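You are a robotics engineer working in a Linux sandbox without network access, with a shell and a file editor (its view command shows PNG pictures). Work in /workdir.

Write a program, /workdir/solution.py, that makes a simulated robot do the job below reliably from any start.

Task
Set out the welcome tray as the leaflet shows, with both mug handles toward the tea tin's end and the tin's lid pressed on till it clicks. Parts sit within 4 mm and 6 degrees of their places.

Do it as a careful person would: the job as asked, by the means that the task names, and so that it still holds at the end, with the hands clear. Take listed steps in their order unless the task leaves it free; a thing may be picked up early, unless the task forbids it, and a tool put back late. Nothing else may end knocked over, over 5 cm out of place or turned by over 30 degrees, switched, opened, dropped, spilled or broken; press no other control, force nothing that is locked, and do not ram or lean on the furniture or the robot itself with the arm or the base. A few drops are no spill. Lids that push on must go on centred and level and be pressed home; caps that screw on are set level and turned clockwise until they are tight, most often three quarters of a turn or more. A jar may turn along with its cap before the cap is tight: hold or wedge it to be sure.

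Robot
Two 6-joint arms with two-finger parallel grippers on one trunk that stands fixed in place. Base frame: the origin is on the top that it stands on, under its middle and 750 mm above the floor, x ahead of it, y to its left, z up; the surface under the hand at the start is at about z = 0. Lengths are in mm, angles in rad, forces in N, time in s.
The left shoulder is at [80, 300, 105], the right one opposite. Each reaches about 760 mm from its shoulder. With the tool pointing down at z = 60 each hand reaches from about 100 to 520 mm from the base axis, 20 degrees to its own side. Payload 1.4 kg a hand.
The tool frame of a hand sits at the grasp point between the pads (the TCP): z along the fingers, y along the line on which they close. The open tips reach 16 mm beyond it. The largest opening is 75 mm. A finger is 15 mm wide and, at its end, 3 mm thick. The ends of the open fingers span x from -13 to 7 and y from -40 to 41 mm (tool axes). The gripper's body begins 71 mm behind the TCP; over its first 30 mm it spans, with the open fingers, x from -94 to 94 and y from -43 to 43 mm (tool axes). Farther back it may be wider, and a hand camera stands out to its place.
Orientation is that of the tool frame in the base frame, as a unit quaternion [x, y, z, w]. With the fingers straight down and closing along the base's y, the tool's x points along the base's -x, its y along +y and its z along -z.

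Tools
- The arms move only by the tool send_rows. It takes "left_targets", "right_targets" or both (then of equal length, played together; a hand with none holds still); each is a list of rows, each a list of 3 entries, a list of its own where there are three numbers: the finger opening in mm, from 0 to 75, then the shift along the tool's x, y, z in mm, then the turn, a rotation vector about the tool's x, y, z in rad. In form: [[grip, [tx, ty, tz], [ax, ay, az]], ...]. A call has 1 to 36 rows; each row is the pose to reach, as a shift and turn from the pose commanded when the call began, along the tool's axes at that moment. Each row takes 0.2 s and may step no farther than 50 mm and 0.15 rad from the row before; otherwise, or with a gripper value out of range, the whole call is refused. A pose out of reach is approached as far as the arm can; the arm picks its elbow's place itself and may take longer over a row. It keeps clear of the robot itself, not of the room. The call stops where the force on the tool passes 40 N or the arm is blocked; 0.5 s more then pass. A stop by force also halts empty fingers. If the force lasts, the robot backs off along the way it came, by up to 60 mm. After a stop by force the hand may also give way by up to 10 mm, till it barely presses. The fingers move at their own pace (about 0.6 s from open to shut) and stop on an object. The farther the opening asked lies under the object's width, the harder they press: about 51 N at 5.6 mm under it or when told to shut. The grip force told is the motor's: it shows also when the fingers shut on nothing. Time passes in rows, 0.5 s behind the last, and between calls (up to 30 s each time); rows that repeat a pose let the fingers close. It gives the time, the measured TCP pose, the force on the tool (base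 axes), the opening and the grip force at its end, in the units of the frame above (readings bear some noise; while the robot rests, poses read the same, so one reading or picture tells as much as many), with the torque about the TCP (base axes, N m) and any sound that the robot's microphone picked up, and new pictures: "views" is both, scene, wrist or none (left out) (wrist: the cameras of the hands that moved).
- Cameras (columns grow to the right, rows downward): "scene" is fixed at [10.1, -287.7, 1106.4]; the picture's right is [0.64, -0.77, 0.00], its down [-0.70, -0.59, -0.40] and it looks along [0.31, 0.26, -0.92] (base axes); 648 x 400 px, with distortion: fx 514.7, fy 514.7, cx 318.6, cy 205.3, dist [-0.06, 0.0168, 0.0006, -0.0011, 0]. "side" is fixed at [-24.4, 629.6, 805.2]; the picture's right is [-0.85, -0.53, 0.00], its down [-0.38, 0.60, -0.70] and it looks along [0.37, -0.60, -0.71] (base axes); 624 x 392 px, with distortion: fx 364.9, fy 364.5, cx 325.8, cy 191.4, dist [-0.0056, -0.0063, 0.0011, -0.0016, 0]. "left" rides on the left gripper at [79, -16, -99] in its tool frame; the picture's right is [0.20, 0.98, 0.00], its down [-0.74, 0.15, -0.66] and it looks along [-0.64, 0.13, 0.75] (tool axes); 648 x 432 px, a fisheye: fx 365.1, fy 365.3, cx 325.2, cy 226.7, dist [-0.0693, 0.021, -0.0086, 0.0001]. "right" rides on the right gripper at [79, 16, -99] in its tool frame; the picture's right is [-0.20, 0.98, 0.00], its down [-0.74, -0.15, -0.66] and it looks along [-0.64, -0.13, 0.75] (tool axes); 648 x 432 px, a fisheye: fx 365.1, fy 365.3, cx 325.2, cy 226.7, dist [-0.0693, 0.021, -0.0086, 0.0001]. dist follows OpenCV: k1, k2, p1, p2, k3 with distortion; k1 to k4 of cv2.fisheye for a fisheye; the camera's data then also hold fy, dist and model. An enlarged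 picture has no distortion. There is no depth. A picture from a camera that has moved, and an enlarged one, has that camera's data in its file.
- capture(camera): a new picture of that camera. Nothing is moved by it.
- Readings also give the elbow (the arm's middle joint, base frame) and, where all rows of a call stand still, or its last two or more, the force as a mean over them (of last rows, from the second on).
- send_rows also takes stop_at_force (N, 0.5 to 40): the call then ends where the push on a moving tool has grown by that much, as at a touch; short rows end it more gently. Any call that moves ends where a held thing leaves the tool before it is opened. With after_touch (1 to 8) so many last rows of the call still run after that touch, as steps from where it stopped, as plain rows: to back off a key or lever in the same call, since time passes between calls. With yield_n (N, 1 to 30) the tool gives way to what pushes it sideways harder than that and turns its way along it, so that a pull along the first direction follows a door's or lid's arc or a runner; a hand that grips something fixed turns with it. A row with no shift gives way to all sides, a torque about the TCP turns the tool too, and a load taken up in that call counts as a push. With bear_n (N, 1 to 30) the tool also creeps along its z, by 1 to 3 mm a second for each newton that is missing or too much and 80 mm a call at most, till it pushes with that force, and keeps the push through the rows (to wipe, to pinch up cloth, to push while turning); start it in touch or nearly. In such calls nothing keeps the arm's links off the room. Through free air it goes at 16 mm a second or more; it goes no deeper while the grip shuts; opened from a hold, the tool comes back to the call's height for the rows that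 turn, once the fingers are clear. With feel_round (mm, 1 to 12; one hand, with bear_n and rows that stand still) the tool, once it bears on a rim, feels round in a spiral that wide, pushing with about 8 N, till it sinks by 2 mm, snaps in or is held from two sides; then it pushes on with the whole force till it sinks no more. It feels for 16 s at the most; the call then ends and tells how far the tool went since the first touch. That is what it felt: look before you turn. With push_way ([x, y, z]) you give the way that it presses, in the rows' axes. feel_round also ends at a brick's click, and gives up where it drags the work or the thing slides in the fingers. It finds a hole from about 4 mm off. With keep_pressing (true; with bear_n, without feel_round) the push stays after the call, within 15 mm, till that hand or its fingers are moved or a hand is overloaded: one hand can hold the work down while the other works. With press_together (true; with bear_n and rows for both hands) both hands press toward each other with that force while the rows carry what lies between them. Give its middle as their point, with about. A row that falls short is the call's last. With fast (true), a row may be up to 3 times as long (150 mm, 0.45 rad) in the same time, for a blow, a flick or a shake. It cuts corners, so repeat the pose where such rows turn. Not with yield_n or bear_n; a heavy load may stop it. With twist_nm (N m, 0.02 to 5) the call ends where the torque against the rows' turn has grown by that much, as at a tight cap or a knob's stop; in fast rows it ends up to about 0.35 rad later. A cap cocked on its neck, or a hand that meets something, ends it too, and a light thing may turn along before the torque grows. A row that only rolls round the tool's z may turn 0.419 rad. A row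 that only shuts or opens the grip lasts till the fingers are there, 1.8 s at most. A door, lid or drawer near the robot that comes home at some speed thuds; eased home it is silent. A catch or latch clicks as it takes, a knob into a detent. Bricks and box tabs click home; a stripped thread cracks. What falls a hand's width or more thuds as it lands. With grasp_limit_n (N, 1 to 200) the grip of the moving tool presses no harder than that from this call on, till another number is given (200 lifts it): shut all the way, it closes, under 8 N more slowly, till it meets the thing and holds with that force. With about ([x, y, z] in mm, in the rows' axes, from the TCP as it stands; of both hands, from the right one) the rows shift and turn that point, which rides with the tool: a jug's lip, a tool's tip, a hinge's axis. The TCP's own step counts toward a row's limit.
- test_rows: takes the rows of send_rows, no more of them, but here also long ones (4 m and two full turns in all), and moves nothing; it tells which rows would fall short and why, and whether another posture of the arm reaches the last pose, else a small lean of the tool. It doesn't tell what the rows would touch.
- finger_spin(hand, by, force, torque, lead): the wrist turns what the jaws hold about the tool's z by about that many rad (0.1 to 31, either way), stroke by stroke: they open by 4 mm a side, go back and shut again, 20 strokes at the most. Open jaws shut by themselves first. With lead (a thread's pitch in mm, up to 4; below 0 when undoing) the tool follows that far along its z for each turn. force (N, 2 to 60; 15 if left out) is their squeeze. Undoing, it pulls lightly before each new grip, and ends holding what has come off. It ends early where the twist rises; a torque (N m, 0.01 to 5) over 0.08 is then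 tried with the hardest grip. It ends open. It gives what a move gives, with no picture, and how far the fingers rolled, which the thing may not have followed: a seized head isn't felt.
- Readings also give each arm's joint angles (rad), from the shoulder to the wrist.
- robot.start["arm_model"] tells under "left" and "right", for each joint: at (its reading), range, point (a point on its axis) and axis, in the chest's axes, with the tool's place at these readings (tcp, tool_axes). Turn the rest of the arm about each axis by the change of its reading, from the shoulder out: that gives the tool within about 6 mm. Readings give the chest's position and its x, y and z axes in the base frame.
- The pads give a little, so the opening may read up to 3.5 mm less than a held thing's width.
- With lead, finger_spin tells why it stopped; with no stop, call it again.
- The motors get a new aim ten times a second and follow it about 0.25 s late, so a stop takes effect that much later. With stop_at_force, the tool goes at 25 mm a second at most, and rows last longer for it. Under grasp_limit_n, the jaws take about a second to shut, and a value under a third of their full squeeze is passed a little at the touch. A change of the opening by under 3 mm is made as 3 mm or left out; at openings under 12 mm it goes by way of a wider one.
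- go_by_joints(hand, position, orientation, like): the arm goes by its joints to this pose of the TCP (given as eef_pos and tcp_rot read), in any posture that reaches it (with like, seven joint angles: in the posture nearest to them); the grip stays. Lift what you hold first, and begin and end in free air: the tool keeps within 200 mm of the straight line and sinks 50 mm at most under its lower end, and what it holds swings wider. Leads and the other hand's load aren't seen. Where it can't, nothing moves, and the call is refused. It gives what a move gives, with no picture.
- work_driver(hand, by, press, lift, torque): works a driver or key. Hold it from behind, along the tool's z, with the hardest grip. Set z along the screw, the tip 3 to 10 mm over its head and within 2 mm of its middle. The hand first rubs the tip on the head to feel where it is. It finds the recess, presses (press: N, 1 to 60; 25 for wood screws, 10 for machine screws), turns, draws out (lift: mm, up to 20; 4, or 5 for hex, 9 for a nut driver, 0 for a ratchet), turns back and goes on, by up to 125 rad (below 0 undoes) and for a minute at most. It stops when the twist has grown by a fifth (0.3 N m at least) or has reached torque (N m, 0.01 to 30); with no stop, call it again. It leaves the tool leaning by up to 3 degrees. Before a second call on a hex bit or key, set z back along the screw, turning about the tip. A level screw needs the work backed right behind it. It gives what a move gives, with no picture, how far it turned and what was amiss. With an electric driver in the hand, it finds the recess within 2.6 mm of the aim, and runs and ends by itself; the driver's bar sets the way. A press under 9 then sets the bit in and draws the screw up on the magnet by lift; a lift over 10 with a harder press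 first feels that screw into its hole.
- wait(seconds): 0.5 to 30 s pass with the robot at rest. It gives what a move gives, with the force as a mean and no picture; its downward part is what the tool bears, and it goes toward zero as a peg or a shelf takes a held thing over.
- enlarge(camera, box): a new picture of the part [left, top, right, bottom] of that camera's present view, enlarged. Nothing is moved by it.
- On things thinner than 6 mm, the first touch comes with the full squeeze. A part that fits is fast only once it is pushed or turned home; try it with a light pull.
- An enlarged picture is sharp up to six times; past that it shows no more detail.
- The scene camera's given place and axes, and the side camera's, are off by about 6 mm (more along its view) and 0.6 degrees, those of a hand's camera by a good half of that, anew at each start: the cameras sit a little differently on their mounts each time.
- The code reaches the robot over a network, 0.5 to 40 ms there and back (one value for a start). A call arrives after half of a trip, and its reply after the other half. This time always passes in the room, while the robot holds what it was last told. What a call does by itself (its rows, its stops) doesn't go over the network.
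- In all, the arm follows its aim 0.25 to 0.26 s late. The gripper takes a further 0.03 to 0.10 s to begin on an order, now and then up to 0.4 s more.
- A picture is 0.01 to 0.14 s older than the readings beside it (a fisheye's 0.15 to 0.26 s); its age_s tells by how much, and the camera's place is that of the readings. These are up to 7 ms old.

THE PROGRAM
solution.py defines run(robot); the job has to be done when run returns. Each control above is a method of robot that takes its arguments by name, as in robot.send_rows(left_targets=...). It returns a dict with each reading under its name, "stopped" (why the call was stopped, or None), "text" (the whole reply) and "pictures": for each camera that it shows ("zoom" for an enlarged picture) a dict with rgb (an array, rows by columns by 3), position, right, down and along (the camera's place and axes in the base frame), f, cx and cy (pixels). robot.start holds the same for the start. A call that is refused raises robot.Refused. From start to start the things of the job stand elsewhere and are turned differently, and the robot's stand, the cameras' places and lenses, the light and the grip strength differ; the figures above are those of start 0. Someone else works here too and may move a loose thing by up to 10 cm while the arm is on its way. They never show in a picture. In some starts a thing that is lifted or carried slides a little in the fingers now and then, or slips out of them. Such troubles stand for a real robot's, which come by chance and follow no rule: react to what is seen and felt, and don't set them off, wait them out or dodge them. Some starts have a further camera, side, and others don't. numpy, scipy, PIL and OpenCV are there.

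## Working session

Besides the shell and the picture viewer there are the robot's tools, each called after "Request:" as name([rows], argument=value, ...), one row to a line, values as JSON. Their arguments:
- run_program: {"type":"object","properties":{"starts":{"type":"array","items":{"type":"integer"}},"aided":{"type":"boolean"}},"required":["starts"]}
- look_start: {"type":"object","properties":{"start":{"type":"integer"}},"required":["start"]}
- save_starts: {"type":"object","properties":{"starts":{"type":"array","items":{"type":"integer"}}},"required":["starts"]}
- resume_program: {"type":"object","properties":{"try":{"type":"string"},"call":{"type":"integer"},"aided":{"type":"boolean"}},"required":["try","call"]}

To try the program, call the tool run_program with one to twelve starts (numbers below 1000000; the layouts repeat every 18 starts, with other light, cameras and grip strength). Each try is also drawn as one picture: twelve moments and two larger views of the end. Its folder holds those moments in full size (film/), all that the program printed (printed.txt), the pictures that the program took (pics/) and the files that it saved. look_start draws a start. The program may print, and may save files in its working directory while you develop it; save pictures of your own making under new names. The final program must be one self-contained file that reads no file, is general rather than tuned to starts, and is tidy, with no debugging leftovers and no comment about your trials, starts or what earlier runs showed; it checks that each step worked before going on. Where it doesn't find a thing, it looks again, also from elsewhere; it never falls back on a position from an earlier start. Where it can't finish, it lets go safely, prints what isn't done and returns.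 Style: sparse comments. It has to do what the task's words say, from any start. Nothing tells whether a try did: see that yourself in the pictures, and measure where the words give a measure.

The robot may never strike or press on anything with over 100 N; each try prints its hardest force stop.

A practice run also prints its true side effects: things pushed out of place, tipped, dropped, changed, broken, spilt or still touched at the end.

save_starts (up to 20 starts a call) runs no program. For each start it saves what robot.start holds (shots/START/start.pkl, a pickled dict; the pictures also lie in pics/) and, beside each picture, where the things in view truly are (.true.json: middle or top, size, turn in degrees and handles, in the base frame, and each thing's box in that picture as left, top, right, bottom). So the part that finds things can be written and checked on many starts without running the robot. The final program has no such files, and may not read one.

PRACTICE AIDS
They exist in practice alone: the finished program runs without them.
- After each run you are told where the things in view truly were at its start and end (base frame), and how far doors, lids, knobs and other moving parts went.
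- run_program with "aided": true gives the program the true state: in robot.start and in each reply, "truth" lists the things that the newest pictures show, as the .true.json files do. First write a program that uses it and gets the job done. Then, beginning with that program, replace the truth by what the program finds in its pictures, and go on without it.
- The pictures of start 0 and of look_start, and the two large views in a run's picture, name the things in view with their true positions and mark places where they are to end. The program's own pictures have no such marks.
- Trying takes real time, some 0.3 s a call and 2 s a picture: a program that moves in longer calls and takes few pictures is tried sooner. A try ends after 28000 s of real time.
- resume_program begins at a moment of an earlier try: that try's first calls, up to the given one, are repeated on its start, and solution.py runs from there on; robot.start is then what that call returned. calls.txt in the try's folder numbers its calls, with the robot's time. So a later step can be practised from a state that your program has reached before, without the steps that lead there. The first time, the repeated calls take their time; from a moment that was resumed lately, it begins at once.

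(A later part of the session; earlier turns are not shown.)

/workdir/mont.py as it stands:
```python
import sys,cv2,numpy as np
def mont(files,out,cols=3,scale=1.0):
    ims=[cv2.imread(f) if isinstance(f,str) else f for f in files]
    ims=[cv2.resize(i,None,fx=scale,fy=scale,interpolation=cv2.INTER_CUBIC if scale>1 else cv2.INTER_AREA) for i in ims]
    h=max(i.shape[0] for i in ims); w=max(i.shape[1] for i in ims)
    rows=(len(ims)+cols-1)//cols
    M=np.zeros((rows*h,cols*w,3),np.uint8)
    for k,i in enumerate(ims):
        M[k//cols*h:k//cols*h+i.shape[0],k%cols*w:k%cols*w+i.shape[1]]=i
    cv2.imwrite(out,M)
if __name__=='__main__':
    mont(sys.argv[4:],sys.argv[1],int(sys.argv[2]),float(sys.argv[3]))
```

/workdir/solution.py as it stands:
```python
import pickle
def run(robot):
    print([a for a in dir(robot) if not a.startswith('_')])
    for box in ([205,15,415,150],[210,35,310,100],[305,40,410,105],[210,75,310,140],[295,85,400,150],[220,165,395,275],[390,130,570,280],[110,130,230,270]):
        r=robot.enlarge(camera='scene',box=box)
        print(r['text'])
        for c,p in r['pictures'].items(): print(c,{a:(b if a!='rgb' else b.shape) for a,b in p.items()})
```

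View /workdir/v/a.png

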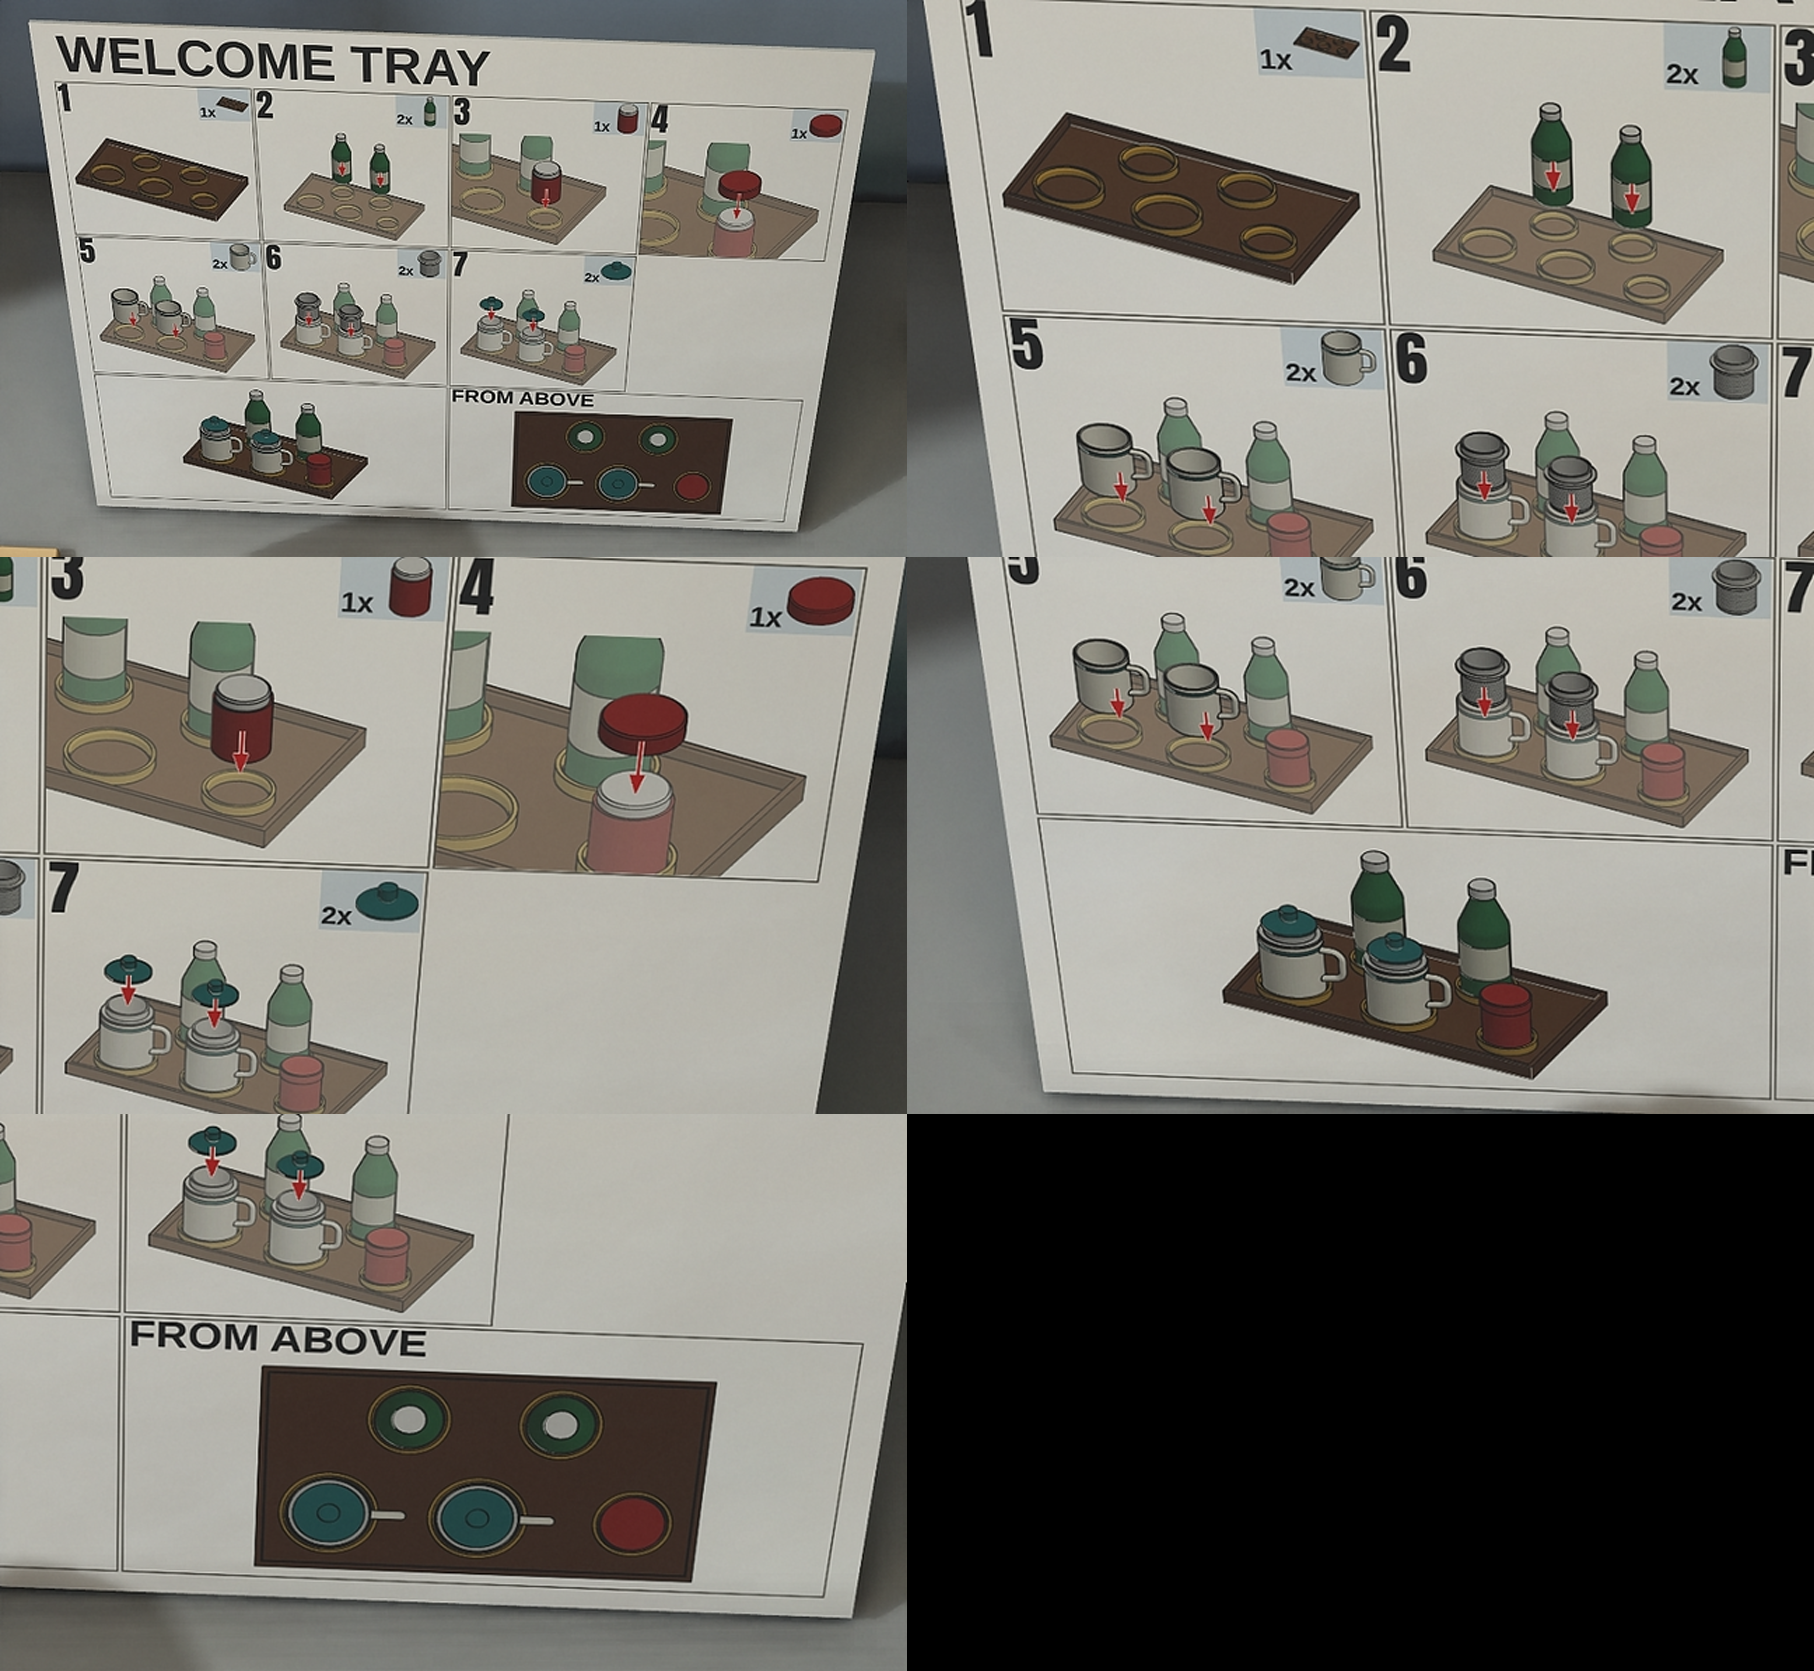

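View /workdir/v/b.png

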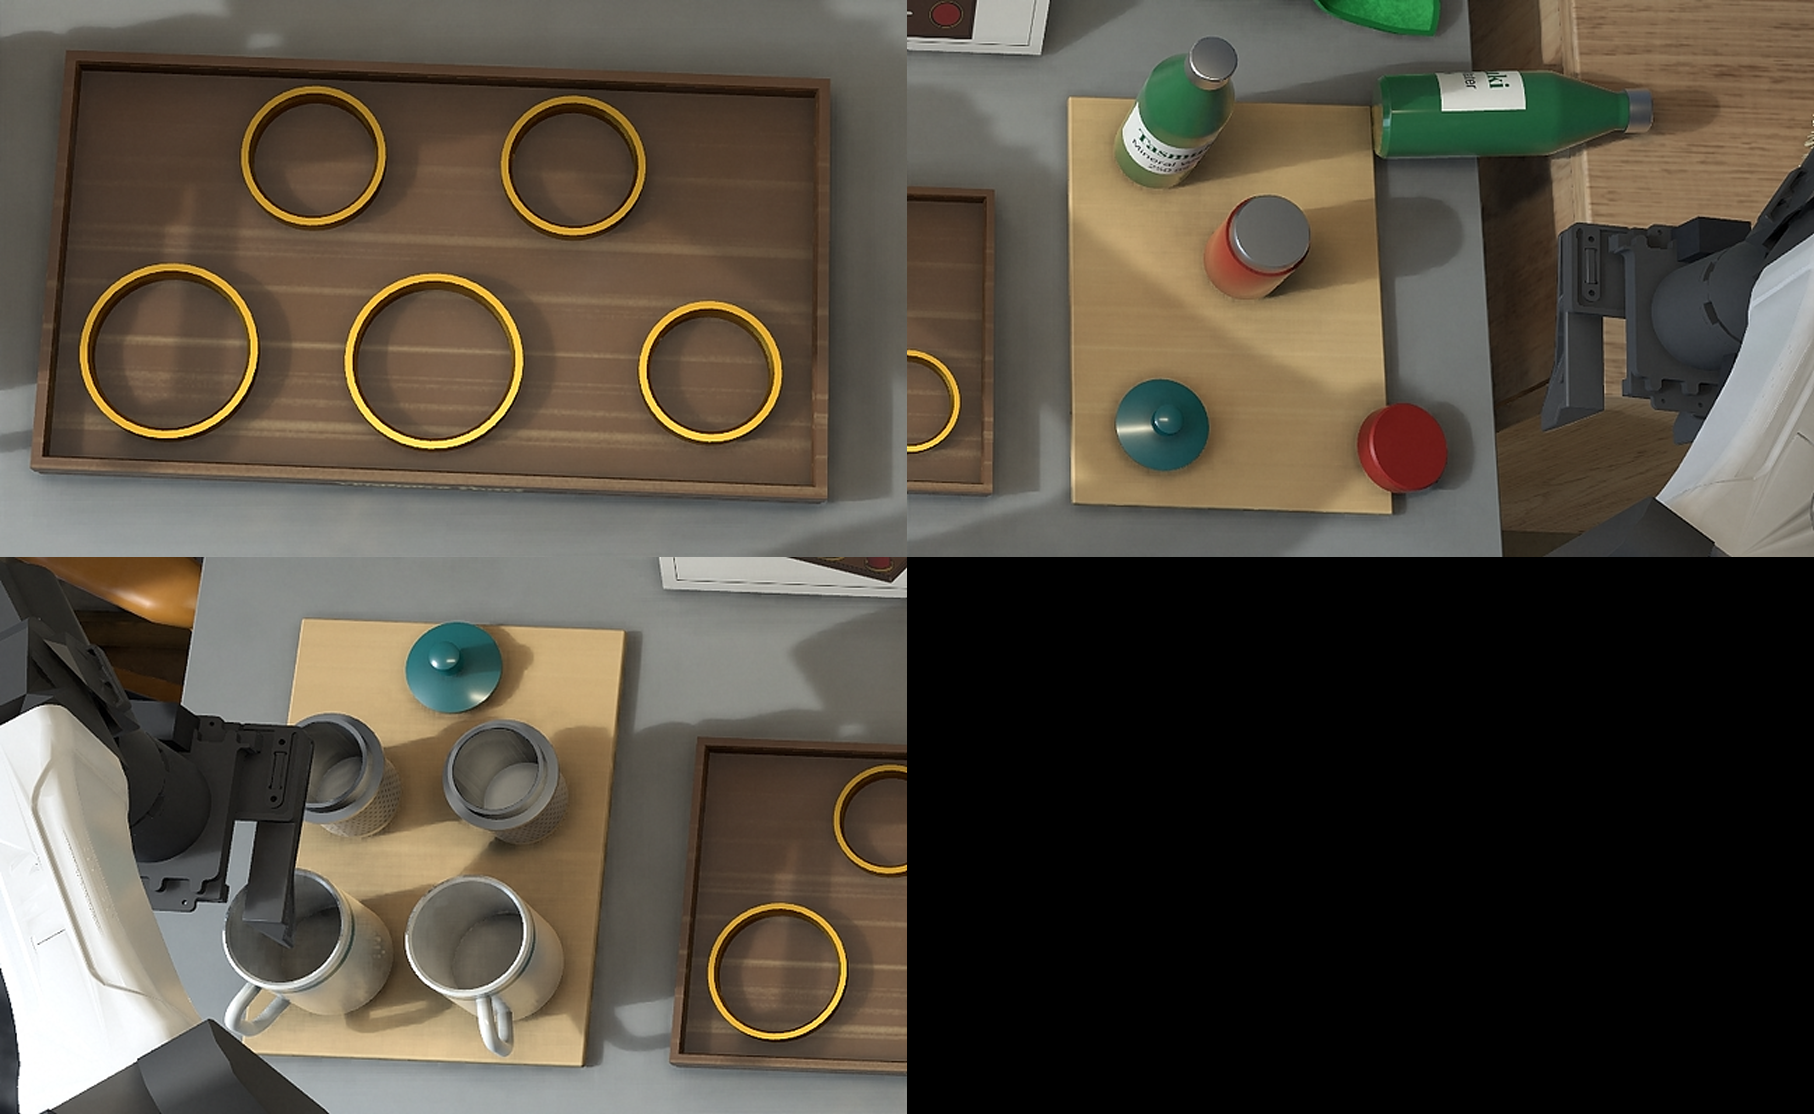

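Request:
save_starts(starts=[18,19,20,21,22,23,24,25,26,27,28,29,30,31,32,33,34,35])

```text
shots/18: start.pkl, pics/000_scene.true.json, pics/000_right.true.json, pics/000_left.true.json, pics/000_side.true.json
shots/19: start.pkl, pics/000_scene.true.json, pics/000_right.true.json, pics/000_left.true.json, pics/000_side.true.json
shots/20: start.pkl, pics/000_scene.true.json, pics/000_right.true.json, pics/000_left.true.json, pics/000_side.true.json
shots/21: start.pkl, pics/000_scene.true.json, pics/000_right.true.json, pics/000_left.true.json, pics/000_side.true.json
shots/22: start.pkl, pics/000_scene.true.json, pics/000_right.true.json, pics/000_left.true.json, pics/000_side.true.json
shots/23: start.pkl, pics/000_scene.true.json, pics/000_right.true.json, pics/000_left.true.json, pics/000_side.true.json
shots/24: start.pkl, pics/000_scene.true.json, pics/000_right.true.json, pics/000_left.true.json, pics/000_side.true.json
shots/25: start.pkl, pics/000_scene.true.json, pics/000_right.true.json, pics/000_left.true.json, pics/000_side.true.json
shots/26: start.pkl, pics/000_scene.true.json, pics/000_right.true.json, pics/000_left.true.json, pics/000_side.true.json
shots/27: start.pkl, pics/000_scene.true.json, pics/000_right.true.json, pics/000_left.true.json, pics/000_side.true.json
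shots/28: start.pkl, pics/000_scene.true.json, pics/000_right.true.json, pics/000_left.true.json, pics/000_side.true.json
shots/29: start.pkl, pics/000_scene.true.json, pics/000_right.true.json, pics/000_left.true.json, pics/000_side.true.json
shots/30: start.pkl, pics/000_scene.true.json, pics/000_right.true.json, pics/000_left.true.json, pics/000_side.true.json
shots/31: start.pkl, pics/000_scene.true.json, pics/000_right.true.json, pics/000_left.true.json, pics/000_side.true.json
shots/32: start.pkl, pics/000_scene.true.json, pics/000_right.true.json, pics/000_left.true.json, pics/000_side.true.json
shots/33: start.pkl, pics/000_scene.true.json, pics/000_right.true.json, pics/000_left.true.json, pics/000_side.true.json
shots/34: start.pkl, pics/000_scene.true.json, pics/000_right.true.json, pics/000_left.true.json, pics/000_side.true.json
shots/35: start.pkl, pics/000_scene.true.json, pics/000_right.true.json, pics/000_left.true.json, pics/000_side.true.json
```

```bash
cd /workdir; python3 mont.py v/a.png 4 0.72 shots/{18..35}/pics/000_scene.png
python3 - <<'E'
import pickle,numpy as np,json
from scipy.spatial.transform import Rotation as Ro
np.set_printoptions(precision=2,suppress=True,linewidth=200)
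for s in list(range(0,36,3)):
    st=pickle.load(open(f'shots/{s}/start.pkl','rb'))
    print(s,list(st['pictures']),st['pictures']['left']['rgb'].shape,st['pictures']['left']['f'],st['pictures']['left']['cx'],st['pictures']['left']['cy'],st['pictures']['scene']['rgb'].shape,st['pictures']['scene']['f'])
    for h in ('left','right'):
        m=st['arm_model'][h]
        P=np.array(m['point']);A=np.array(m['axis']);q=m['at'];tcp=np.array(m['tcp']);Rt=np.array(m['tool_axes']).T
        # go to zero
        q0=np.array([0,0,0,np.pi/2,np.pi/2,np.pi/2,0])
        R=np.eye(3);t=np.zeros(3);out=[]
        for i in range(7):
            out.append(R@P[i]+t)
            r=Ro.from_rotvec(A[i]*(q0[i]-q[i])).as_matrix()
            t=R@(P[i]-r@P[i])+t;R=R@r
        Rq=Ro.from_quat(st[h+'_tcp_rot']).as_matrix();c=st['pictures'][h]
        if s<7: print('  ',h,np.array(out)[[1,3,4,5,6]].ravel(),R@tcp+t,Ro.from_matrix(R@Rt@np.diag([-1,1,-1])).as_rotvec()*1000, Rq.T@(c['position']-st[h+'_eef_pos']))
for s in range(18):
    a=json.load(open(f'shots/{s}/pics/000_scene.true.json'))['things'];b=json.load(open(f'shots/{s+18}/pics/000_scene.true.json'))['things']
    print(s,max(np.abs(np.array(x['centre'])-y['centre']).max() for x,y in zip(a[:11],b[:11])),end='; ')
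E
```

```text
0 ['scene', 'right', 'left', 'side'] (432, 648, 3) 365.1 325.2 226.7 (400, 648, 3) 514.7
   left [ 80.   299.94   0.    80.02 299.99 264.02 324.95 300.01 324.04 364.53 300.07 250.05 324.99 300.04 214.73] [281.   300.03  83.74] [-0.07 -0.11  0.15] [ 79.51 -17.1  -99.99]
   right [  80.   -299.95    0.     79.98 -300.    264.01  324.93 -300.    324.07  364.51 -300.02  250.02  324.93 -300.04  214.77] [ 281.02 -300.06   83.76] [ 0.02 -0.15 -0.14] [ 79.5   16.5  -99.48]
3 ['scene', 'right', 'left', 'side'] (432, 648, 3) 365.1 325.2 226.7 (400, 648, 3) 454.8
   left [ 80.   299.95   0.    80.04 299.98 264.03 325.01 299.93 324.   364.46 300.01 250.   325.   300.02 214.79] [280.97 299.99  83.71] [-0.06  0.01 -0.09] [  78.11  -16.6  -100.07]
   right [  80.   -299.93    0.     80.03 -300.    264.01  324.97 -299.97  324.03  364.53 -300.02  249.99  325.   -299.94  214.69] [ 280.96 -300.02   83.75] [-0.01  0.11  0.06] [ 78.81  15.9  -99.34]
6 ['scene', 'right', 'left', 'side'] (432, 648, 3) 365.1 325.2 226.7 (400, 648, 3) 470.4
   left [ 80.   299.93   0.    79.93 299.98 264.01 324.96 299.95 324.06 364.47 300.   250.   324.94 300.03 214.75] [281.03 299.99  83.74] [ 0.02 -0.14  0.01] [ 80.01 -16.1  -99.89]
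   right [  80.   -300.     -0.     79.97 -300.01  263.99  325.01 -300.01  324.09  364.53 -300.    250.01  324.96 -300.03  214.79] [ 280.96 -300.07   83.75] [-0.02  0.07 -0.04] [ 79.14  17.25 -99.24]
9 ['scene', 'right', 'left', 'side'] (432, 648, 3) 365.1 325.2 226.7 (400, 648, 3) 514.7
12 ['scene', 'right', 'left', 'side'] (432, 648, 3) 365.1 325.2 226.7 (400, 648, 3) 475.8
15 ['scene', 'right', 'left', 'side'] (432, 648, 3) 365.1 325.2 226.7 (400, 648, 3) 321.5
18 ['scene', 'right', 'left', 'side'] (432, 648, 3) 365.1 325.2 226.7 (400, 648, 3) 487.3
21 ['scene', 'right', 'left', 'side'] (432, 648, 3) 365.1 325.2 226.7 (400, 648, 3) 379.0
24 ['scene', 'right', 'left', 'side'] (432, 648, 3) 365.1 325.2 226.7 (400, 648, 3) 476.0
27 ['scene', 'right', 'left', 'side'] (432, 648, 3) 365.1 325.2 226.7 (400, 648, 3) 450.5
30 ['scene', 'right', 'left', 'side'] (432, 648, 3) 365.1 325.2 226.7 (400, 648, 3) 474.4
33 ['scene', 'right', 'left', 'side'] (432, 648, 3) 365.1 325.2 226.7 (400, 648, 3) 514.7
0 0.0; 1 0.0; 2 0.0; 3 0.0; 4 0.0; 5 0.0; 6 0.0; 7 0.0; 8 0.0; 9 1.0; 10 0.0; 11 0.0; 12 0.0; 13 0.0; 14 0.0; 15 0.0; 16 1.0; 17 0.0; 
```

View /workdir/v/a.png

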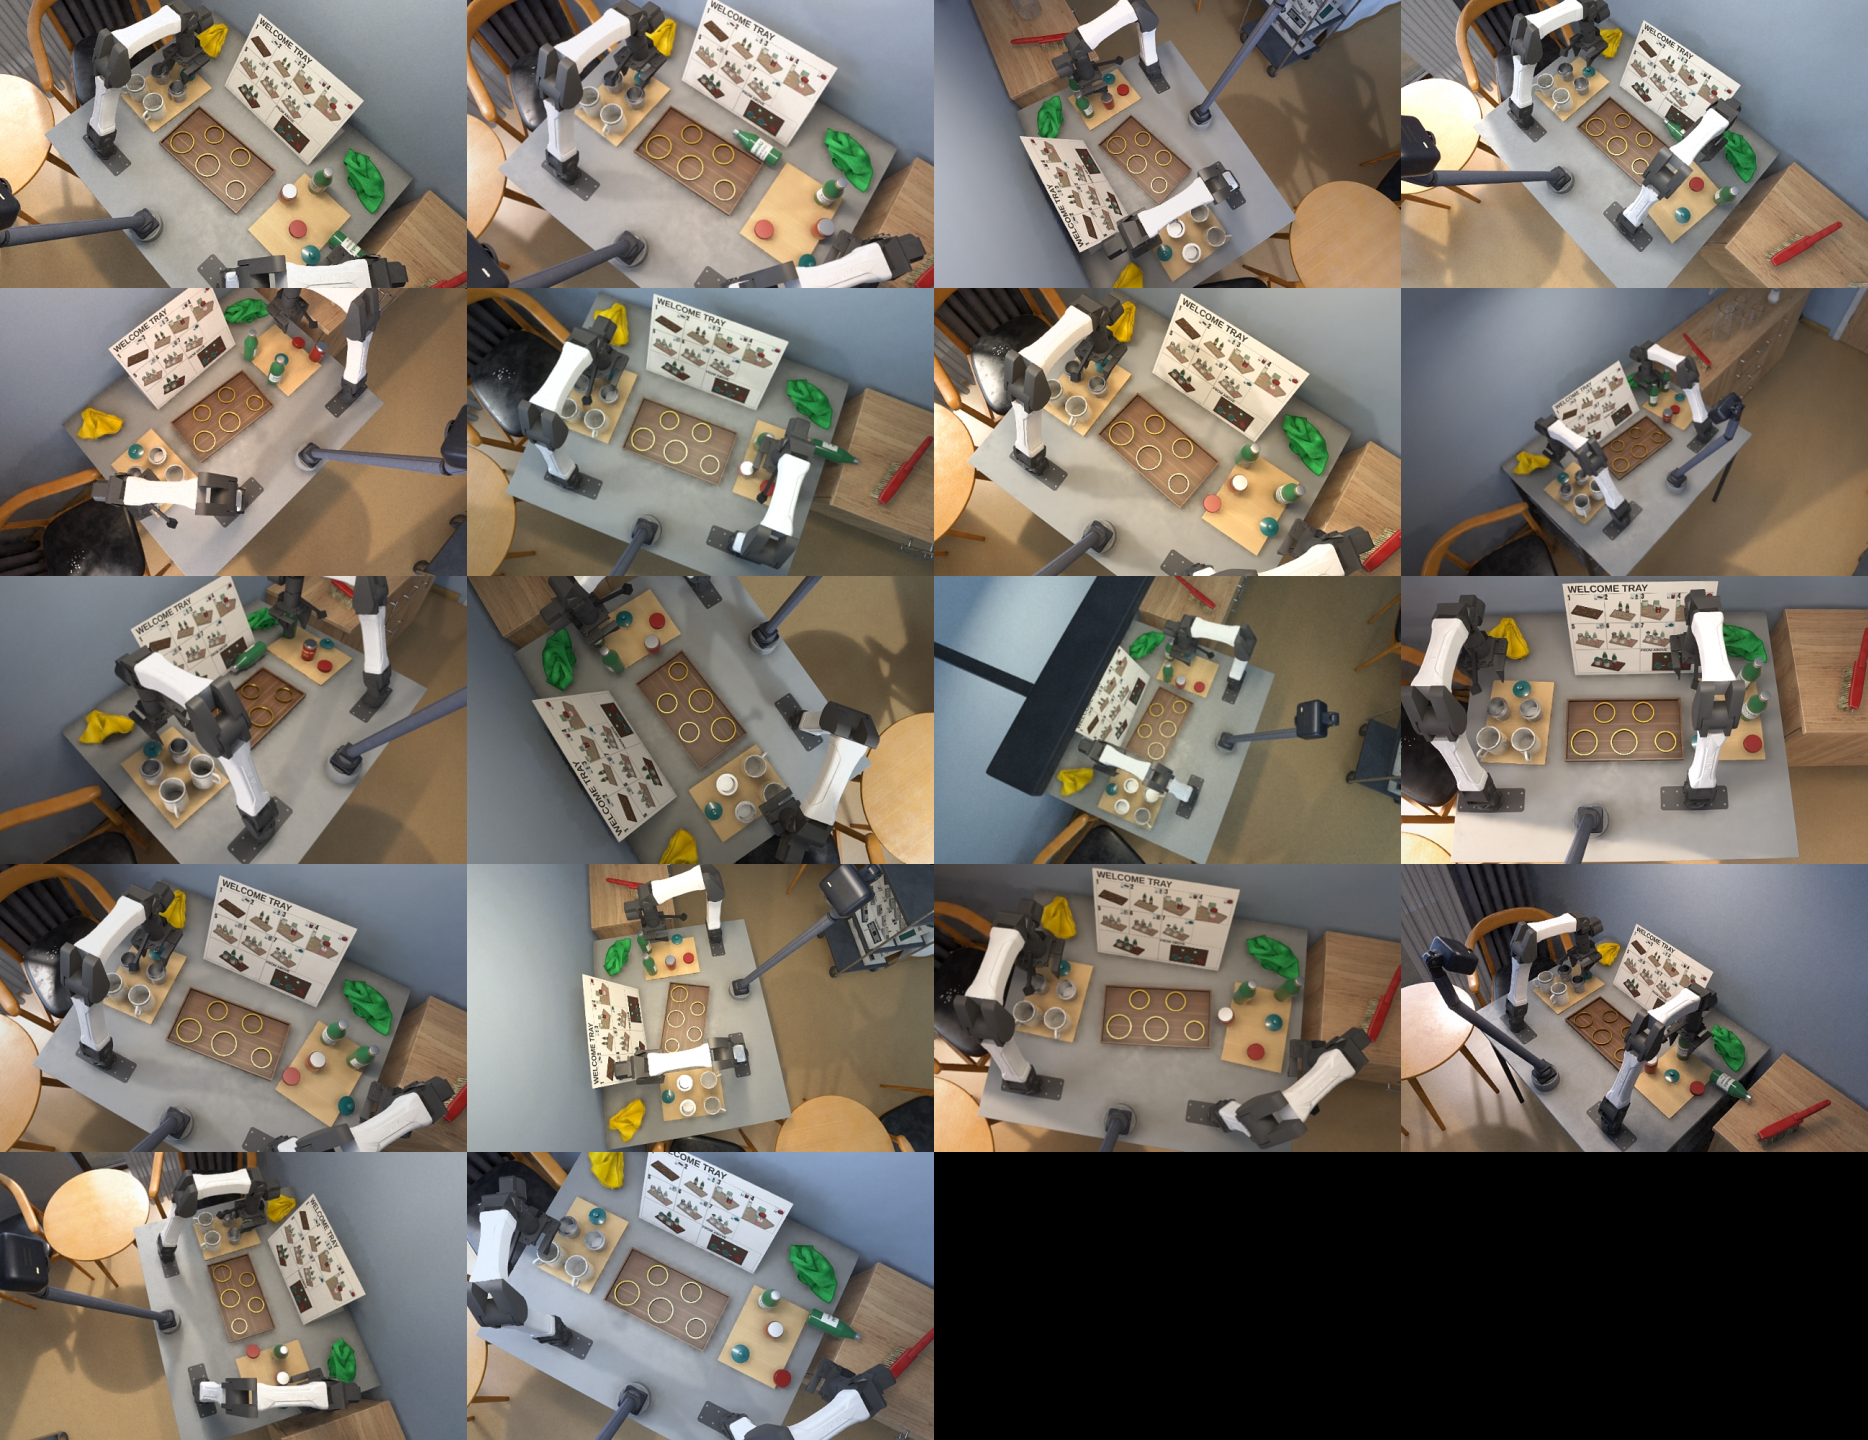

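```bash
cd /workdir; mkdir -p dev; cat > dev/kin.py <<'E'
import numpy as np
from scipy.spatial.transform import Rotation as Ro
def rot(v): return Ro.from_rotvec(v).as_matrix()
def rotvec(R): return Ro.from_matrix(R).as_rotvec()
def Rx(a): c,s=np.cos(a),np.sin(a); return np.array([[1,0,0],[0,c,-s],[0,s,c]])
def Ry(a): c,s=np.cos(a),np.sin(a); return np.array([[c,0,s],[0,1,0],[-s,0,c]])
def Rz(a): c,s=np.cos(a),np.sin(a); return np.array([[c,-s,0],[s,c,0],[0,0,1]])
DOWN=np.diag([-1.,1,-1])
LO=np.array([-2.58,-1.535,0.035,-1.535,-1.535,-2.059]);HI=np.array([2.58,2.059,3.054,1.535,1.535,2.059])
FORE=np.hypot(245,60);FA=np.arctan2(60,245)
def base(h): return np.array([60.,300 if h=='left' else -300,105])
def toq(h,j):
    j=np.array(j);s=-1 if h=='left' else 1
    return np.array([s*j[0],j[1],j[3],j[4],s*(np.pi/2-j[5]),-s*j[6]])
def fk(h,q,full=False):
    R=Rz(q[0]);p=base(h);P=[p];A=[R[:,2]]
    p=p+R@[20,0,0];P.append(p);A.append(R[:,1]);R=R@Ry(q[1])
    p=p+R@[0,0,264];P.append(p);A.append(R[:,1]);R=R@Ry(q[2])
    p=p+R@[-60,0,245];P.append(p);A.append(R[:,1]);R=R@Ry(q[3])
    p=p+R@[0,0,74];P.append(p);A.append(R[:,0]);R=R@Rx(q[4])
    P.append(p);A.append(R[:,2]);R=R@Rz(-q[5])
    p=p+R@[44,0,166.26]
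    return (p,R,np.array(P),np.array(A)) if full else (p,R)
def ik(h,p,R):
    W=p-R@[44,0,166.26]-base(h)
    q0=np.arctan2(W[1],W[0]);M=Rz(-q0)@R;z=M[:,2]
    q4=-np.arcsin(np.clip(z[1],-1,1));pit=np.arctan2(z[0],z[2])%(2*np.pi)
    N=(Ry(pit)@Rx(q4)).T@M;q5=-np.arctan2(N[1,0],N[0,0])
    r=np.hypot(W[0],W[1])-20-74*np.sin(pit);zz=W[2]-74*np.cos(pit)
    c=(r*r+zz*zz-264**2-FORE**2)/(2*264*FORE)
    if abs(c)>1: return None
    e=np.arccos(c);q1=np.arctan2(r,zz)-np.arctan2(FORE*np.sin(e),264+FORE*np.cos(e));q2=e+FA
    return np.array([q0,q1,q2,pit-q1-q2,q4,q5])
def margin(q):
    return -1 if q is None else min((q-LO).min(),(HI-q).min(),q[2]-FA-0.2)
def tool(yaw,tilt,side=0): return Rz(yaw)@Rx(side)@Ry(-tilt)@DOWN
if __name__=='__main__':
    import pickle
    np.set_printoptions(precision=3,suppress=True,linewidth=200)
    for s in (0,4,17):
        st=pickle.load(open(f'shots/{s}/start.pkl','rb'))
        for h in ('left','right'):
            q=toq(h,st['arm_model'][h]['at']);p,R=fk(h,q)
            print(h,q,p-st[h+'_eef_pos'],rotvec(R.T@Ro.from_quat(st[h+'_tcp_rot']).as_matrix()),ik(h,p,R)-q)
            m=st['arm_model'][h];print(np.sum(fk(h,q,True)[3]*np.array(m['axis'])[[0,1,3,4,5,6]],1))
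    for z in (20,80,120,165,200,250,300,350):
        print(z,[ (t,[(min(x),max(x)) for x in [[r for r in range(60,760,10) if margin(ik('left',np.array([60+r,300,z]),tool(0,np.radians(t))))>0.05] or [0]]][0]) for t in (-15,0,15,30,45,60)])
E
python3 dev/kin.py
```

```text
left [-0.007  0.441  1.324  1.39  -0.004  0.006] [-0.103  0.994  0.199] [ 0.008 -0.001 -0.001] [-0. -0.  0. -0.  0.  0.]
[-1.  1.  1.  1. -1. -1.]
right [-0.71   0.092  1.739  1.307 -0.008  0.71 ] [ 1.643  1.864 -0.477] [ 0.011  0.01  -0.   ] [ 0. -0.  0.  0.  0.  0.]
[1. 1. 1. 1. 1. 1.]
left [ 0.779  0.082  1.767  1.294  0.011 -0.779] [ 2.433 -2.678 -0.79 ] [-0.017  0.015 -0.   ] [ 0. -0.  0. -0. -0. -0.]
[-1.  1.  1.  1. -1. -1.]
right [ 0.006  0.449  1.286  1.436  0.003 -0.007] [-0.158 -0.906 -0.025] [-0.007  0.001  0.   ] [ 0. -0.  0. -0. -0. -0.]
[1. 1. 1. 1. 1. 1.]
left [ 0.568  0.121  1.73   1.289  0.008 -0.566] [ 1.383 -2.175 -0.319] [-0.012  0.009 -0.   ] [-0. -0.  0.  0.  0.  0.]
[-1.  1.  1.  1. -1. -1.]
right [-0.624  0.098  1.737  1.307  0.001  0.623] [-0.155 -0.174 -0.12 ] [-0.001  0.     0.001] [-0.  0.  0.  0.  0.  0.]
[1. 1. 1. 1. 1. 1.]
20 [(-15, (60, 370)), (0, (60, 460)), (15, (60, 520)), (30, (60, 590)), (45, (140, 650)), (60, (280, 710))]
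80 [(-15, (60, 300)), (0, (60, 420)), (15, (60, 500)), (30, (60, 570)), (45, (100, 630)), (60, (170, 700))]
120 [(-15, (150, 190)), (0, (80, 370)), (15, (60, 480)), (30, (60, 550)), (45, (90, 620)), (60, (150, 680))]
165 [(-15, (0, 0)), (0, (190, 260)), (15, (100, 440)), (30, (70, 520)), (45, (90, 590)), (60, (130, 660))]
200 [(-15, (0, 0)), (0, (0, 0)), (15, (160, 380)), (30, (100, 490)), (45, (90, 570)), (60, (130, 650))]
250 [(-15, (0, 0)), (0, (0, 0)), (15, (0, 0)), (30, (150, 440)), (45, (90, 530)), (60, (130, 610))]
300 [(-15, (0, 0)), (0, (0, 0)), (15, (0, 0)), (30, (0, 0)), (45, (130, 480)), (60, (130, 570))]
350 [(-15, (0, 0)), (0, (0, 0)), (15, (0, 0)), (30, (0, 0)), (45, (210, 410)), (60, (130, 520))]
```

```bash
cd /workdir; sed -i 's/s\*(np.pi\/2-j\[5\])/-s*(np.pi\/2-j[5])/' dev/kin.py; python3 dev/kin.py | head -8
sed -n '1,/^if __name__/p' dev/kin.py | head -n -1 > dev/kin_core.py
cat dev/kin_core.py > solution.py; cat >> solution.py <<'E'
import pickle
class A:
    def __init__(s,robot):
        s.r=robot;s.last=robot.start;s.cmd={};s.grip={'left':75,'right':75};s.log=[]
        for h in s.grip: s.cmd[h]=s.pose(h)
    def pose(s,h): return np.array(s.last[h+'_eef_pos']),Ro.from_quat(s.last[h+'_tcp_rot']).as_matrix()
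    def jmove(s,h,p,R,hold=1):
        p0,R0=s.cmd[h];q0=ik(h,p0,R0);q1=ik(h,p,R)
        n=int(max(np.abs(q1-q0).max()/0.08,np.linalg.norm(p-p0)/30,np.linalg.norm(rotvec(R0.T@R))/0.1))+1
        rows=[]
        for t in list(np.linspace(0,1,n+1)[1:])+[1]*hold:
            a,B=fk(h,q0+(q1-q0)*t);rows.append([s.grip[h],(R0.T@(a-p0)).tolist(),rotvec(R0.T@B).tolist()])
        s.last=s.r.send_rows(**{h+'_targets':rows});s.cmd[h]=(p,R)
        s.show(h)
    def show(s,h):
        p,R=s.cmd[h];a,B=s.pose(h)
        print(h,s.last['time_s'],p,'err',a-p,np.degrees(rotvec(B@R.T)),'dq',1000*(toq(h,s.last[h+'_joint angles'])-ik(h,p,R)),s.last[h+'_contact_force'],s.last['stopped'])
    def snap(s,h):
        r=s.r.capture(camera=h)
        s.log.append((h,{k:v for k,v in s.last.items() if k!='pictures'},r['pictures'][h],s.cmd[h]))
def run(robot):
    np.set_printoptions(precision=1,suppress=True,linewidth=200)
    a=A(robot);rng=np.random.default_rng(1)
    home={h:(base(h)+[230,0,135],tool(0,0.6)) for h in a.grip}
    for h in a.grip:
        p,R=a.cmd[h];a.jmove(h,p+[0,0,110],Ry(-0.5)@R if h=='left' else tool(np.arctan2(p[1]+300,p[0]-60),0.5))
        p,R=home[h]
        a.last=robot.go_by_joints(hand=h,position=p.tolist(),orientation=Ro.from_matrix(R).as_quat().tolist());a.cmd[h]=home[h];a.show(h)
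    print(a.last['text'])
    a.log.append(('scene',None,robot.capture(camera='scene')['pictures']['scene'],None))
    tray=np.array([324,11,15.])
    for h in a.grip:
        k=0
        while k<22:
            sg=1 if h=='left' else -1
            p=np.array([rng.uniform(150,420),sg*rng.uniform(-80,200),rng.uniform(70,260)])
            if abs(p[1])>100 and p[2]<(170 if h=='left' else 220): continue
            az=np.arctan2(p[1]-300*sg,p[0]-60)
            R=tool(az+rng.uniform(-1.6,1.6),rng.uniform(-0.6,0.5),rng.uniform(-0.4,0.4))
            if margin(ik(h,p,R))<0.08: continue
            c=p+R@[79,-16*sg,-99];al=R@[-0.64,0.13*sg,0.75];d=tray-c
            if al@d/np.linalg.norm(d)<0.88: continue
            a.jmove(h,p,R);a.snap(h);k+=1
        print('small steps')
        for d in ([1,0,0],)*4+([-1,0,0],)*6+([0,1,0],)*4+([0,-1,0],)*6+([0,0,1],)*4+([0,0,-1],)*6:
            p=p+d;a.jmove(h,p,R,0)
        a.jmove(h,np.array([250,sg*100,250.]),tool(-sg*0.8,0.6));a.jmove(h,*home[h])
        for g in (75,50,20,0):
            a.grip[h]=g;a.jmove(h,*home[h],hold=5);a.snap(h)
    pickle.dump(a.log,open('log.pkl','wb'))
E
```

```text
left [-0.007  0.441  1.324  1.39   0.004  0.006] [-0.112 -0.342  0.201] [ 0.    -0.001 -0.001] [-0. -0.  0. -0.  0.  0.]
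[-1.  1.  1.  1. -1. -1.]
right [-0.71   0.092  1.739  1.307  0.008  0.71 ] [-0.024 -0.072 -0.037] [-0. -0. -0.] [ 0. -0.  0.  0.  0.  0.]
[1. 1. 1. 1. 1. 1.]
left [ 0.779  0.082  1.767  1.294 -0.011 -0.779] [-0.094 -0.116 -0.121] [-0.001 -0.    -0.   ] [ 0. -0.  0. -0. -0. -0.]
[-1.  1.  1.  1. -1. -1.]
right [ 0.006  0.449  1.286  1.436 -0.003 -0.007] [-0.164  0.14  -0.023] [-0.001  0.     0.   ] [ 0. -0.  0. -0. -0. -0.]
[1. 1. 1. 1. 1. 1.]
```

Request:
run_program(starts=[6])

```text
start 6: the program crashed; ended at 63 s after 40 calls; force stops 0; side effects: none; picture: runs/004_start6/film.png
truly, at the start (base frame, mm): welcome tray middle [324.0, 11.0, 11.0], turned -97.0 degrees; infuser mug middle [263.0, 281.0, 51.0], turned -165.0 degrees; tea infuser middle [377.0, 285.0, 43.0], turned 90.0 degrees; infuser lid middle [314.0, -410.0, 24.0], turned -131.0 degrees; mineral water bottle middle [449.0, -234.0, 90.0], turned 10.0 degrees; infuser mug middle [264.0, 392.0, 51.0], turned 150.0 degrees; tea infuser middle [377.0, 385.0, 43.0], turned 90.0 degrees; infuser lid middle [458.0, 335.0, 24.0], turned 90.0 degrees; mineral water bottle middle [418.0, -395.0, 90.0], turned -120.0 degrees; tea tin middle [365.0, -258.0, 43.0], turned 54.0 degrees; tin lid middle [275.0, -227.0, 16.0], turned 171.0 degrees; mug board middle [355.0, 335.0, 4.0], turned -90.0 degrees; bottle board middle [355.0, -325.0, 4.0], turned -90.0 degrees; duster middle [637.0, 385.0, 19.0], its own corners [[595.0, 387.0, 2.0], [580.0, 319.0, 18.0], [577.0, 316.0, 20.0], [668.0, 484.0, 2.0]], 25% lying open; hand brush middle [490.0, -730.0, 69.0], turned 160.0 degrees; tray leaflet middle [625.0, -31.0, 133.0], turned -92.0 degrees
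truly, at the end (base frame, mm): welcome tray middle [324.0, 11.0, 11.0], turned -97.0 degrees; infuser mug middle [263.0, 281.0, 51.0], turned -165.0 degrees; tea infuser middle [377.0, 285.0, 43.0], turned 90.0 degrees; infuser lid middle [314.0, -410.0, 24.0], turned -131.0 degrees; mineral water bottle middle [449.0, -234.0, 90.0], turned 10.0 degrees; infuser mug middle [264.0, 392.0, 51.0], turned 150.0 degrees; tea infuser middle [377.0, 385.0, 43.0], turned 90.0 degrees; infuser lid middle [458.0, 335.0, 24.0], turned 90.0 degrees; mineral water bottle middle [418.0, -395.0, 90.0], turned -120.0 degrees; tea tin middle [365.0, -258.0, 43.0], turned 54.0 degrees; tin lid middle [275.0, -227.0, 16.0], turned 171.0 degrees; bottle board middle [355.0, -325.0, 4.0], turned -90.0 degrees; tray leaflet middle [625.0, -31.0, 133.0], turned -92.0 degrees; mug board middle [355.0, 335.0, 4.0], turned -90.0 degrees; duster middle [619.0, -359.0, 19.0], its own corners [[696.0, -340.0, 2.0], [603.0, -383.0, 2.0], [544.0, -468.0, 2.0], [678.0, -307.0, 5.0]], 29% lying open
7  28.3 134.4] err [-0.4 -0.9  0.4] [-0.   0.2 -0.3] dq [-0.8  6.1 -7.7  5.7  3.8 -4.1] [1.7, -0.5, -0.4] None
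left 25.5 [315.8  -9.9  89.1] err [-1.6  1.1  1.1] [-0.3 -0.1  0.4] dq [  1.  -15.1  19.8 -10.9   4.    6.1] [-0.8, 2.8, -1.3] None
left 29.3 [196.   91.9  77.3] err [ 0.2  0.8 -0.7] [0.2 0.4 0.5] dq [ 4.7  2.7 -1.3  3.9  6.6  3.3] [0.3, -1.5, 0.0] None
left 34.0 [277.6 144.  192.2] err [-0.5 -0.4 -2.9] [ 0.4 -0.1 -0.3] dq [-6.6 -0.6  8.5 -5.7 -5.8 -2.2] [0.1, -0.5, -1.0] None
left 36.4 [178.1  30.2  96.1] err [-0.2  0.2  2.9] [-0.  -0.3  0.6] dq [-0.4 -9.1 -1.8  3.2 -4.4 11.5] [-0.2, -0.3, 0.9] None
left 39.7 [176.4  25.4 156.7] err [-1.5 -0.4 -3. ] [ 0.2  0.4 -0.5] dq [-3.3  6.   6.  -3.5  4.3 -5.3] [0.0, -1.0, -1.4] None
left 43.8 [267.8  87.4 164.8] err [-0.3 -1.   0.3] [-0.   0.2  0.2] dq [-2.   0.5 -2.5  2.   3.4  6.9] [-0.7, -0.8, -1.0] None
left 47.2 [362.9  60.5 112.9] err [-0.9 -0.3  2.5] [ 0.1 -0.1  0.2] dq [-5.1 -3.  -7.4  7.7 -6.9  9.8] [0.2, -0.5, 1.4] None
left 50.7 [296.5  59.  109.2] err [ 0.1 -0.1 -1.4] [ 0.1  0.3 -0.2] dq [ 0.9  4.8 -0.6  1.6  4.  -4.4] [4.0, -2.0, 1.2] None
left 52.8 [209.1  87.9 170.7] err [-0.2 -0.4 -3.1] [0.3 0.6 0.1] dq [ 2.7  8.3  4.8 -2.7  6.4 -0.8] [-0.1, 0.2, -1.0] None
left 55.0 [208.7  59.2  88.6] err [1.3 1.6 0.1] [ 0.2  0.4 -0.2] dq [  7.6  -1.1   0.4   0.7   7.  -11. ] [-0.2, -1.4, 1.6] None
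left 56.7 [185.9  55.3 138. ] err [-0.5  2.2 -0.5] [ 0.  -0.2 -0.3] dq [ -0.3 -10.4  12.5  -3.6  -3.5  -3.6] [-0.9, 1.3, -1.0] None
left 60.6 [266.3  -1.9 193.9] err [-2.  -0.2  1.3] [-0.1 -0.1 -0.6] dq [-3.9 -5.8  2.7 -2.6  2.3 -6.1] [-1.8, 3.2, -2.6] None
left 62.6 [266.8  -3.5 135.2] err [-1.   0.6  0.4] [ 0.4  0.5 -0. ] dq [  2.2   7.  -11.7  16.4   6.1  -0.8] [1.3, -1.4, 1.2] None
Traceback (most recent call last):
  File "solution.py", line 79, in run
    a.jmove(h,p,R);a.snap(h);k+=1
    ~~~~~~~^^^^^^^
  File "solution.py", line 49, in jmove
    s.last=s.r.send_rows(**{h+'_targets':rows});s.cmd[h]=(p,R)
           ~~~~~~~~~~~~~^^^^^^^^^^^^^^^^^^^^^^^
Refused: the rows must be a list of 1 to 36 entries
```

```bash
cd /workdir; ls runs/*start6
```

```text
calls.txt
film
film.png
pics
printed.txt
solution.py
```

```bash
cd /workdir; python3 - <<'E'
s=open('solution.py').read()
s=s.replace("n=int(max(np.abs(q1-q0).max()/0.08,np.linalg.norm(p-p0)/30,np.linalg.norm(rotvec(R0.T@R))/0.1))+1","""n=int(max(np.abs(q1-q0).max()/0.08,np.linalg.norm(p-p0)/30,np.linalg.norm(rotvec(R0.T@R))/0.1))+1
        if n>30:
            s.jmove(h,*fk(h,(q0+q1)/2),0);return s.jmove(h,p,R,hold)""")
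open('solution.py','w').write(s)
E
cp solution.py dev/exp1.py
```

```text
(no output)
```

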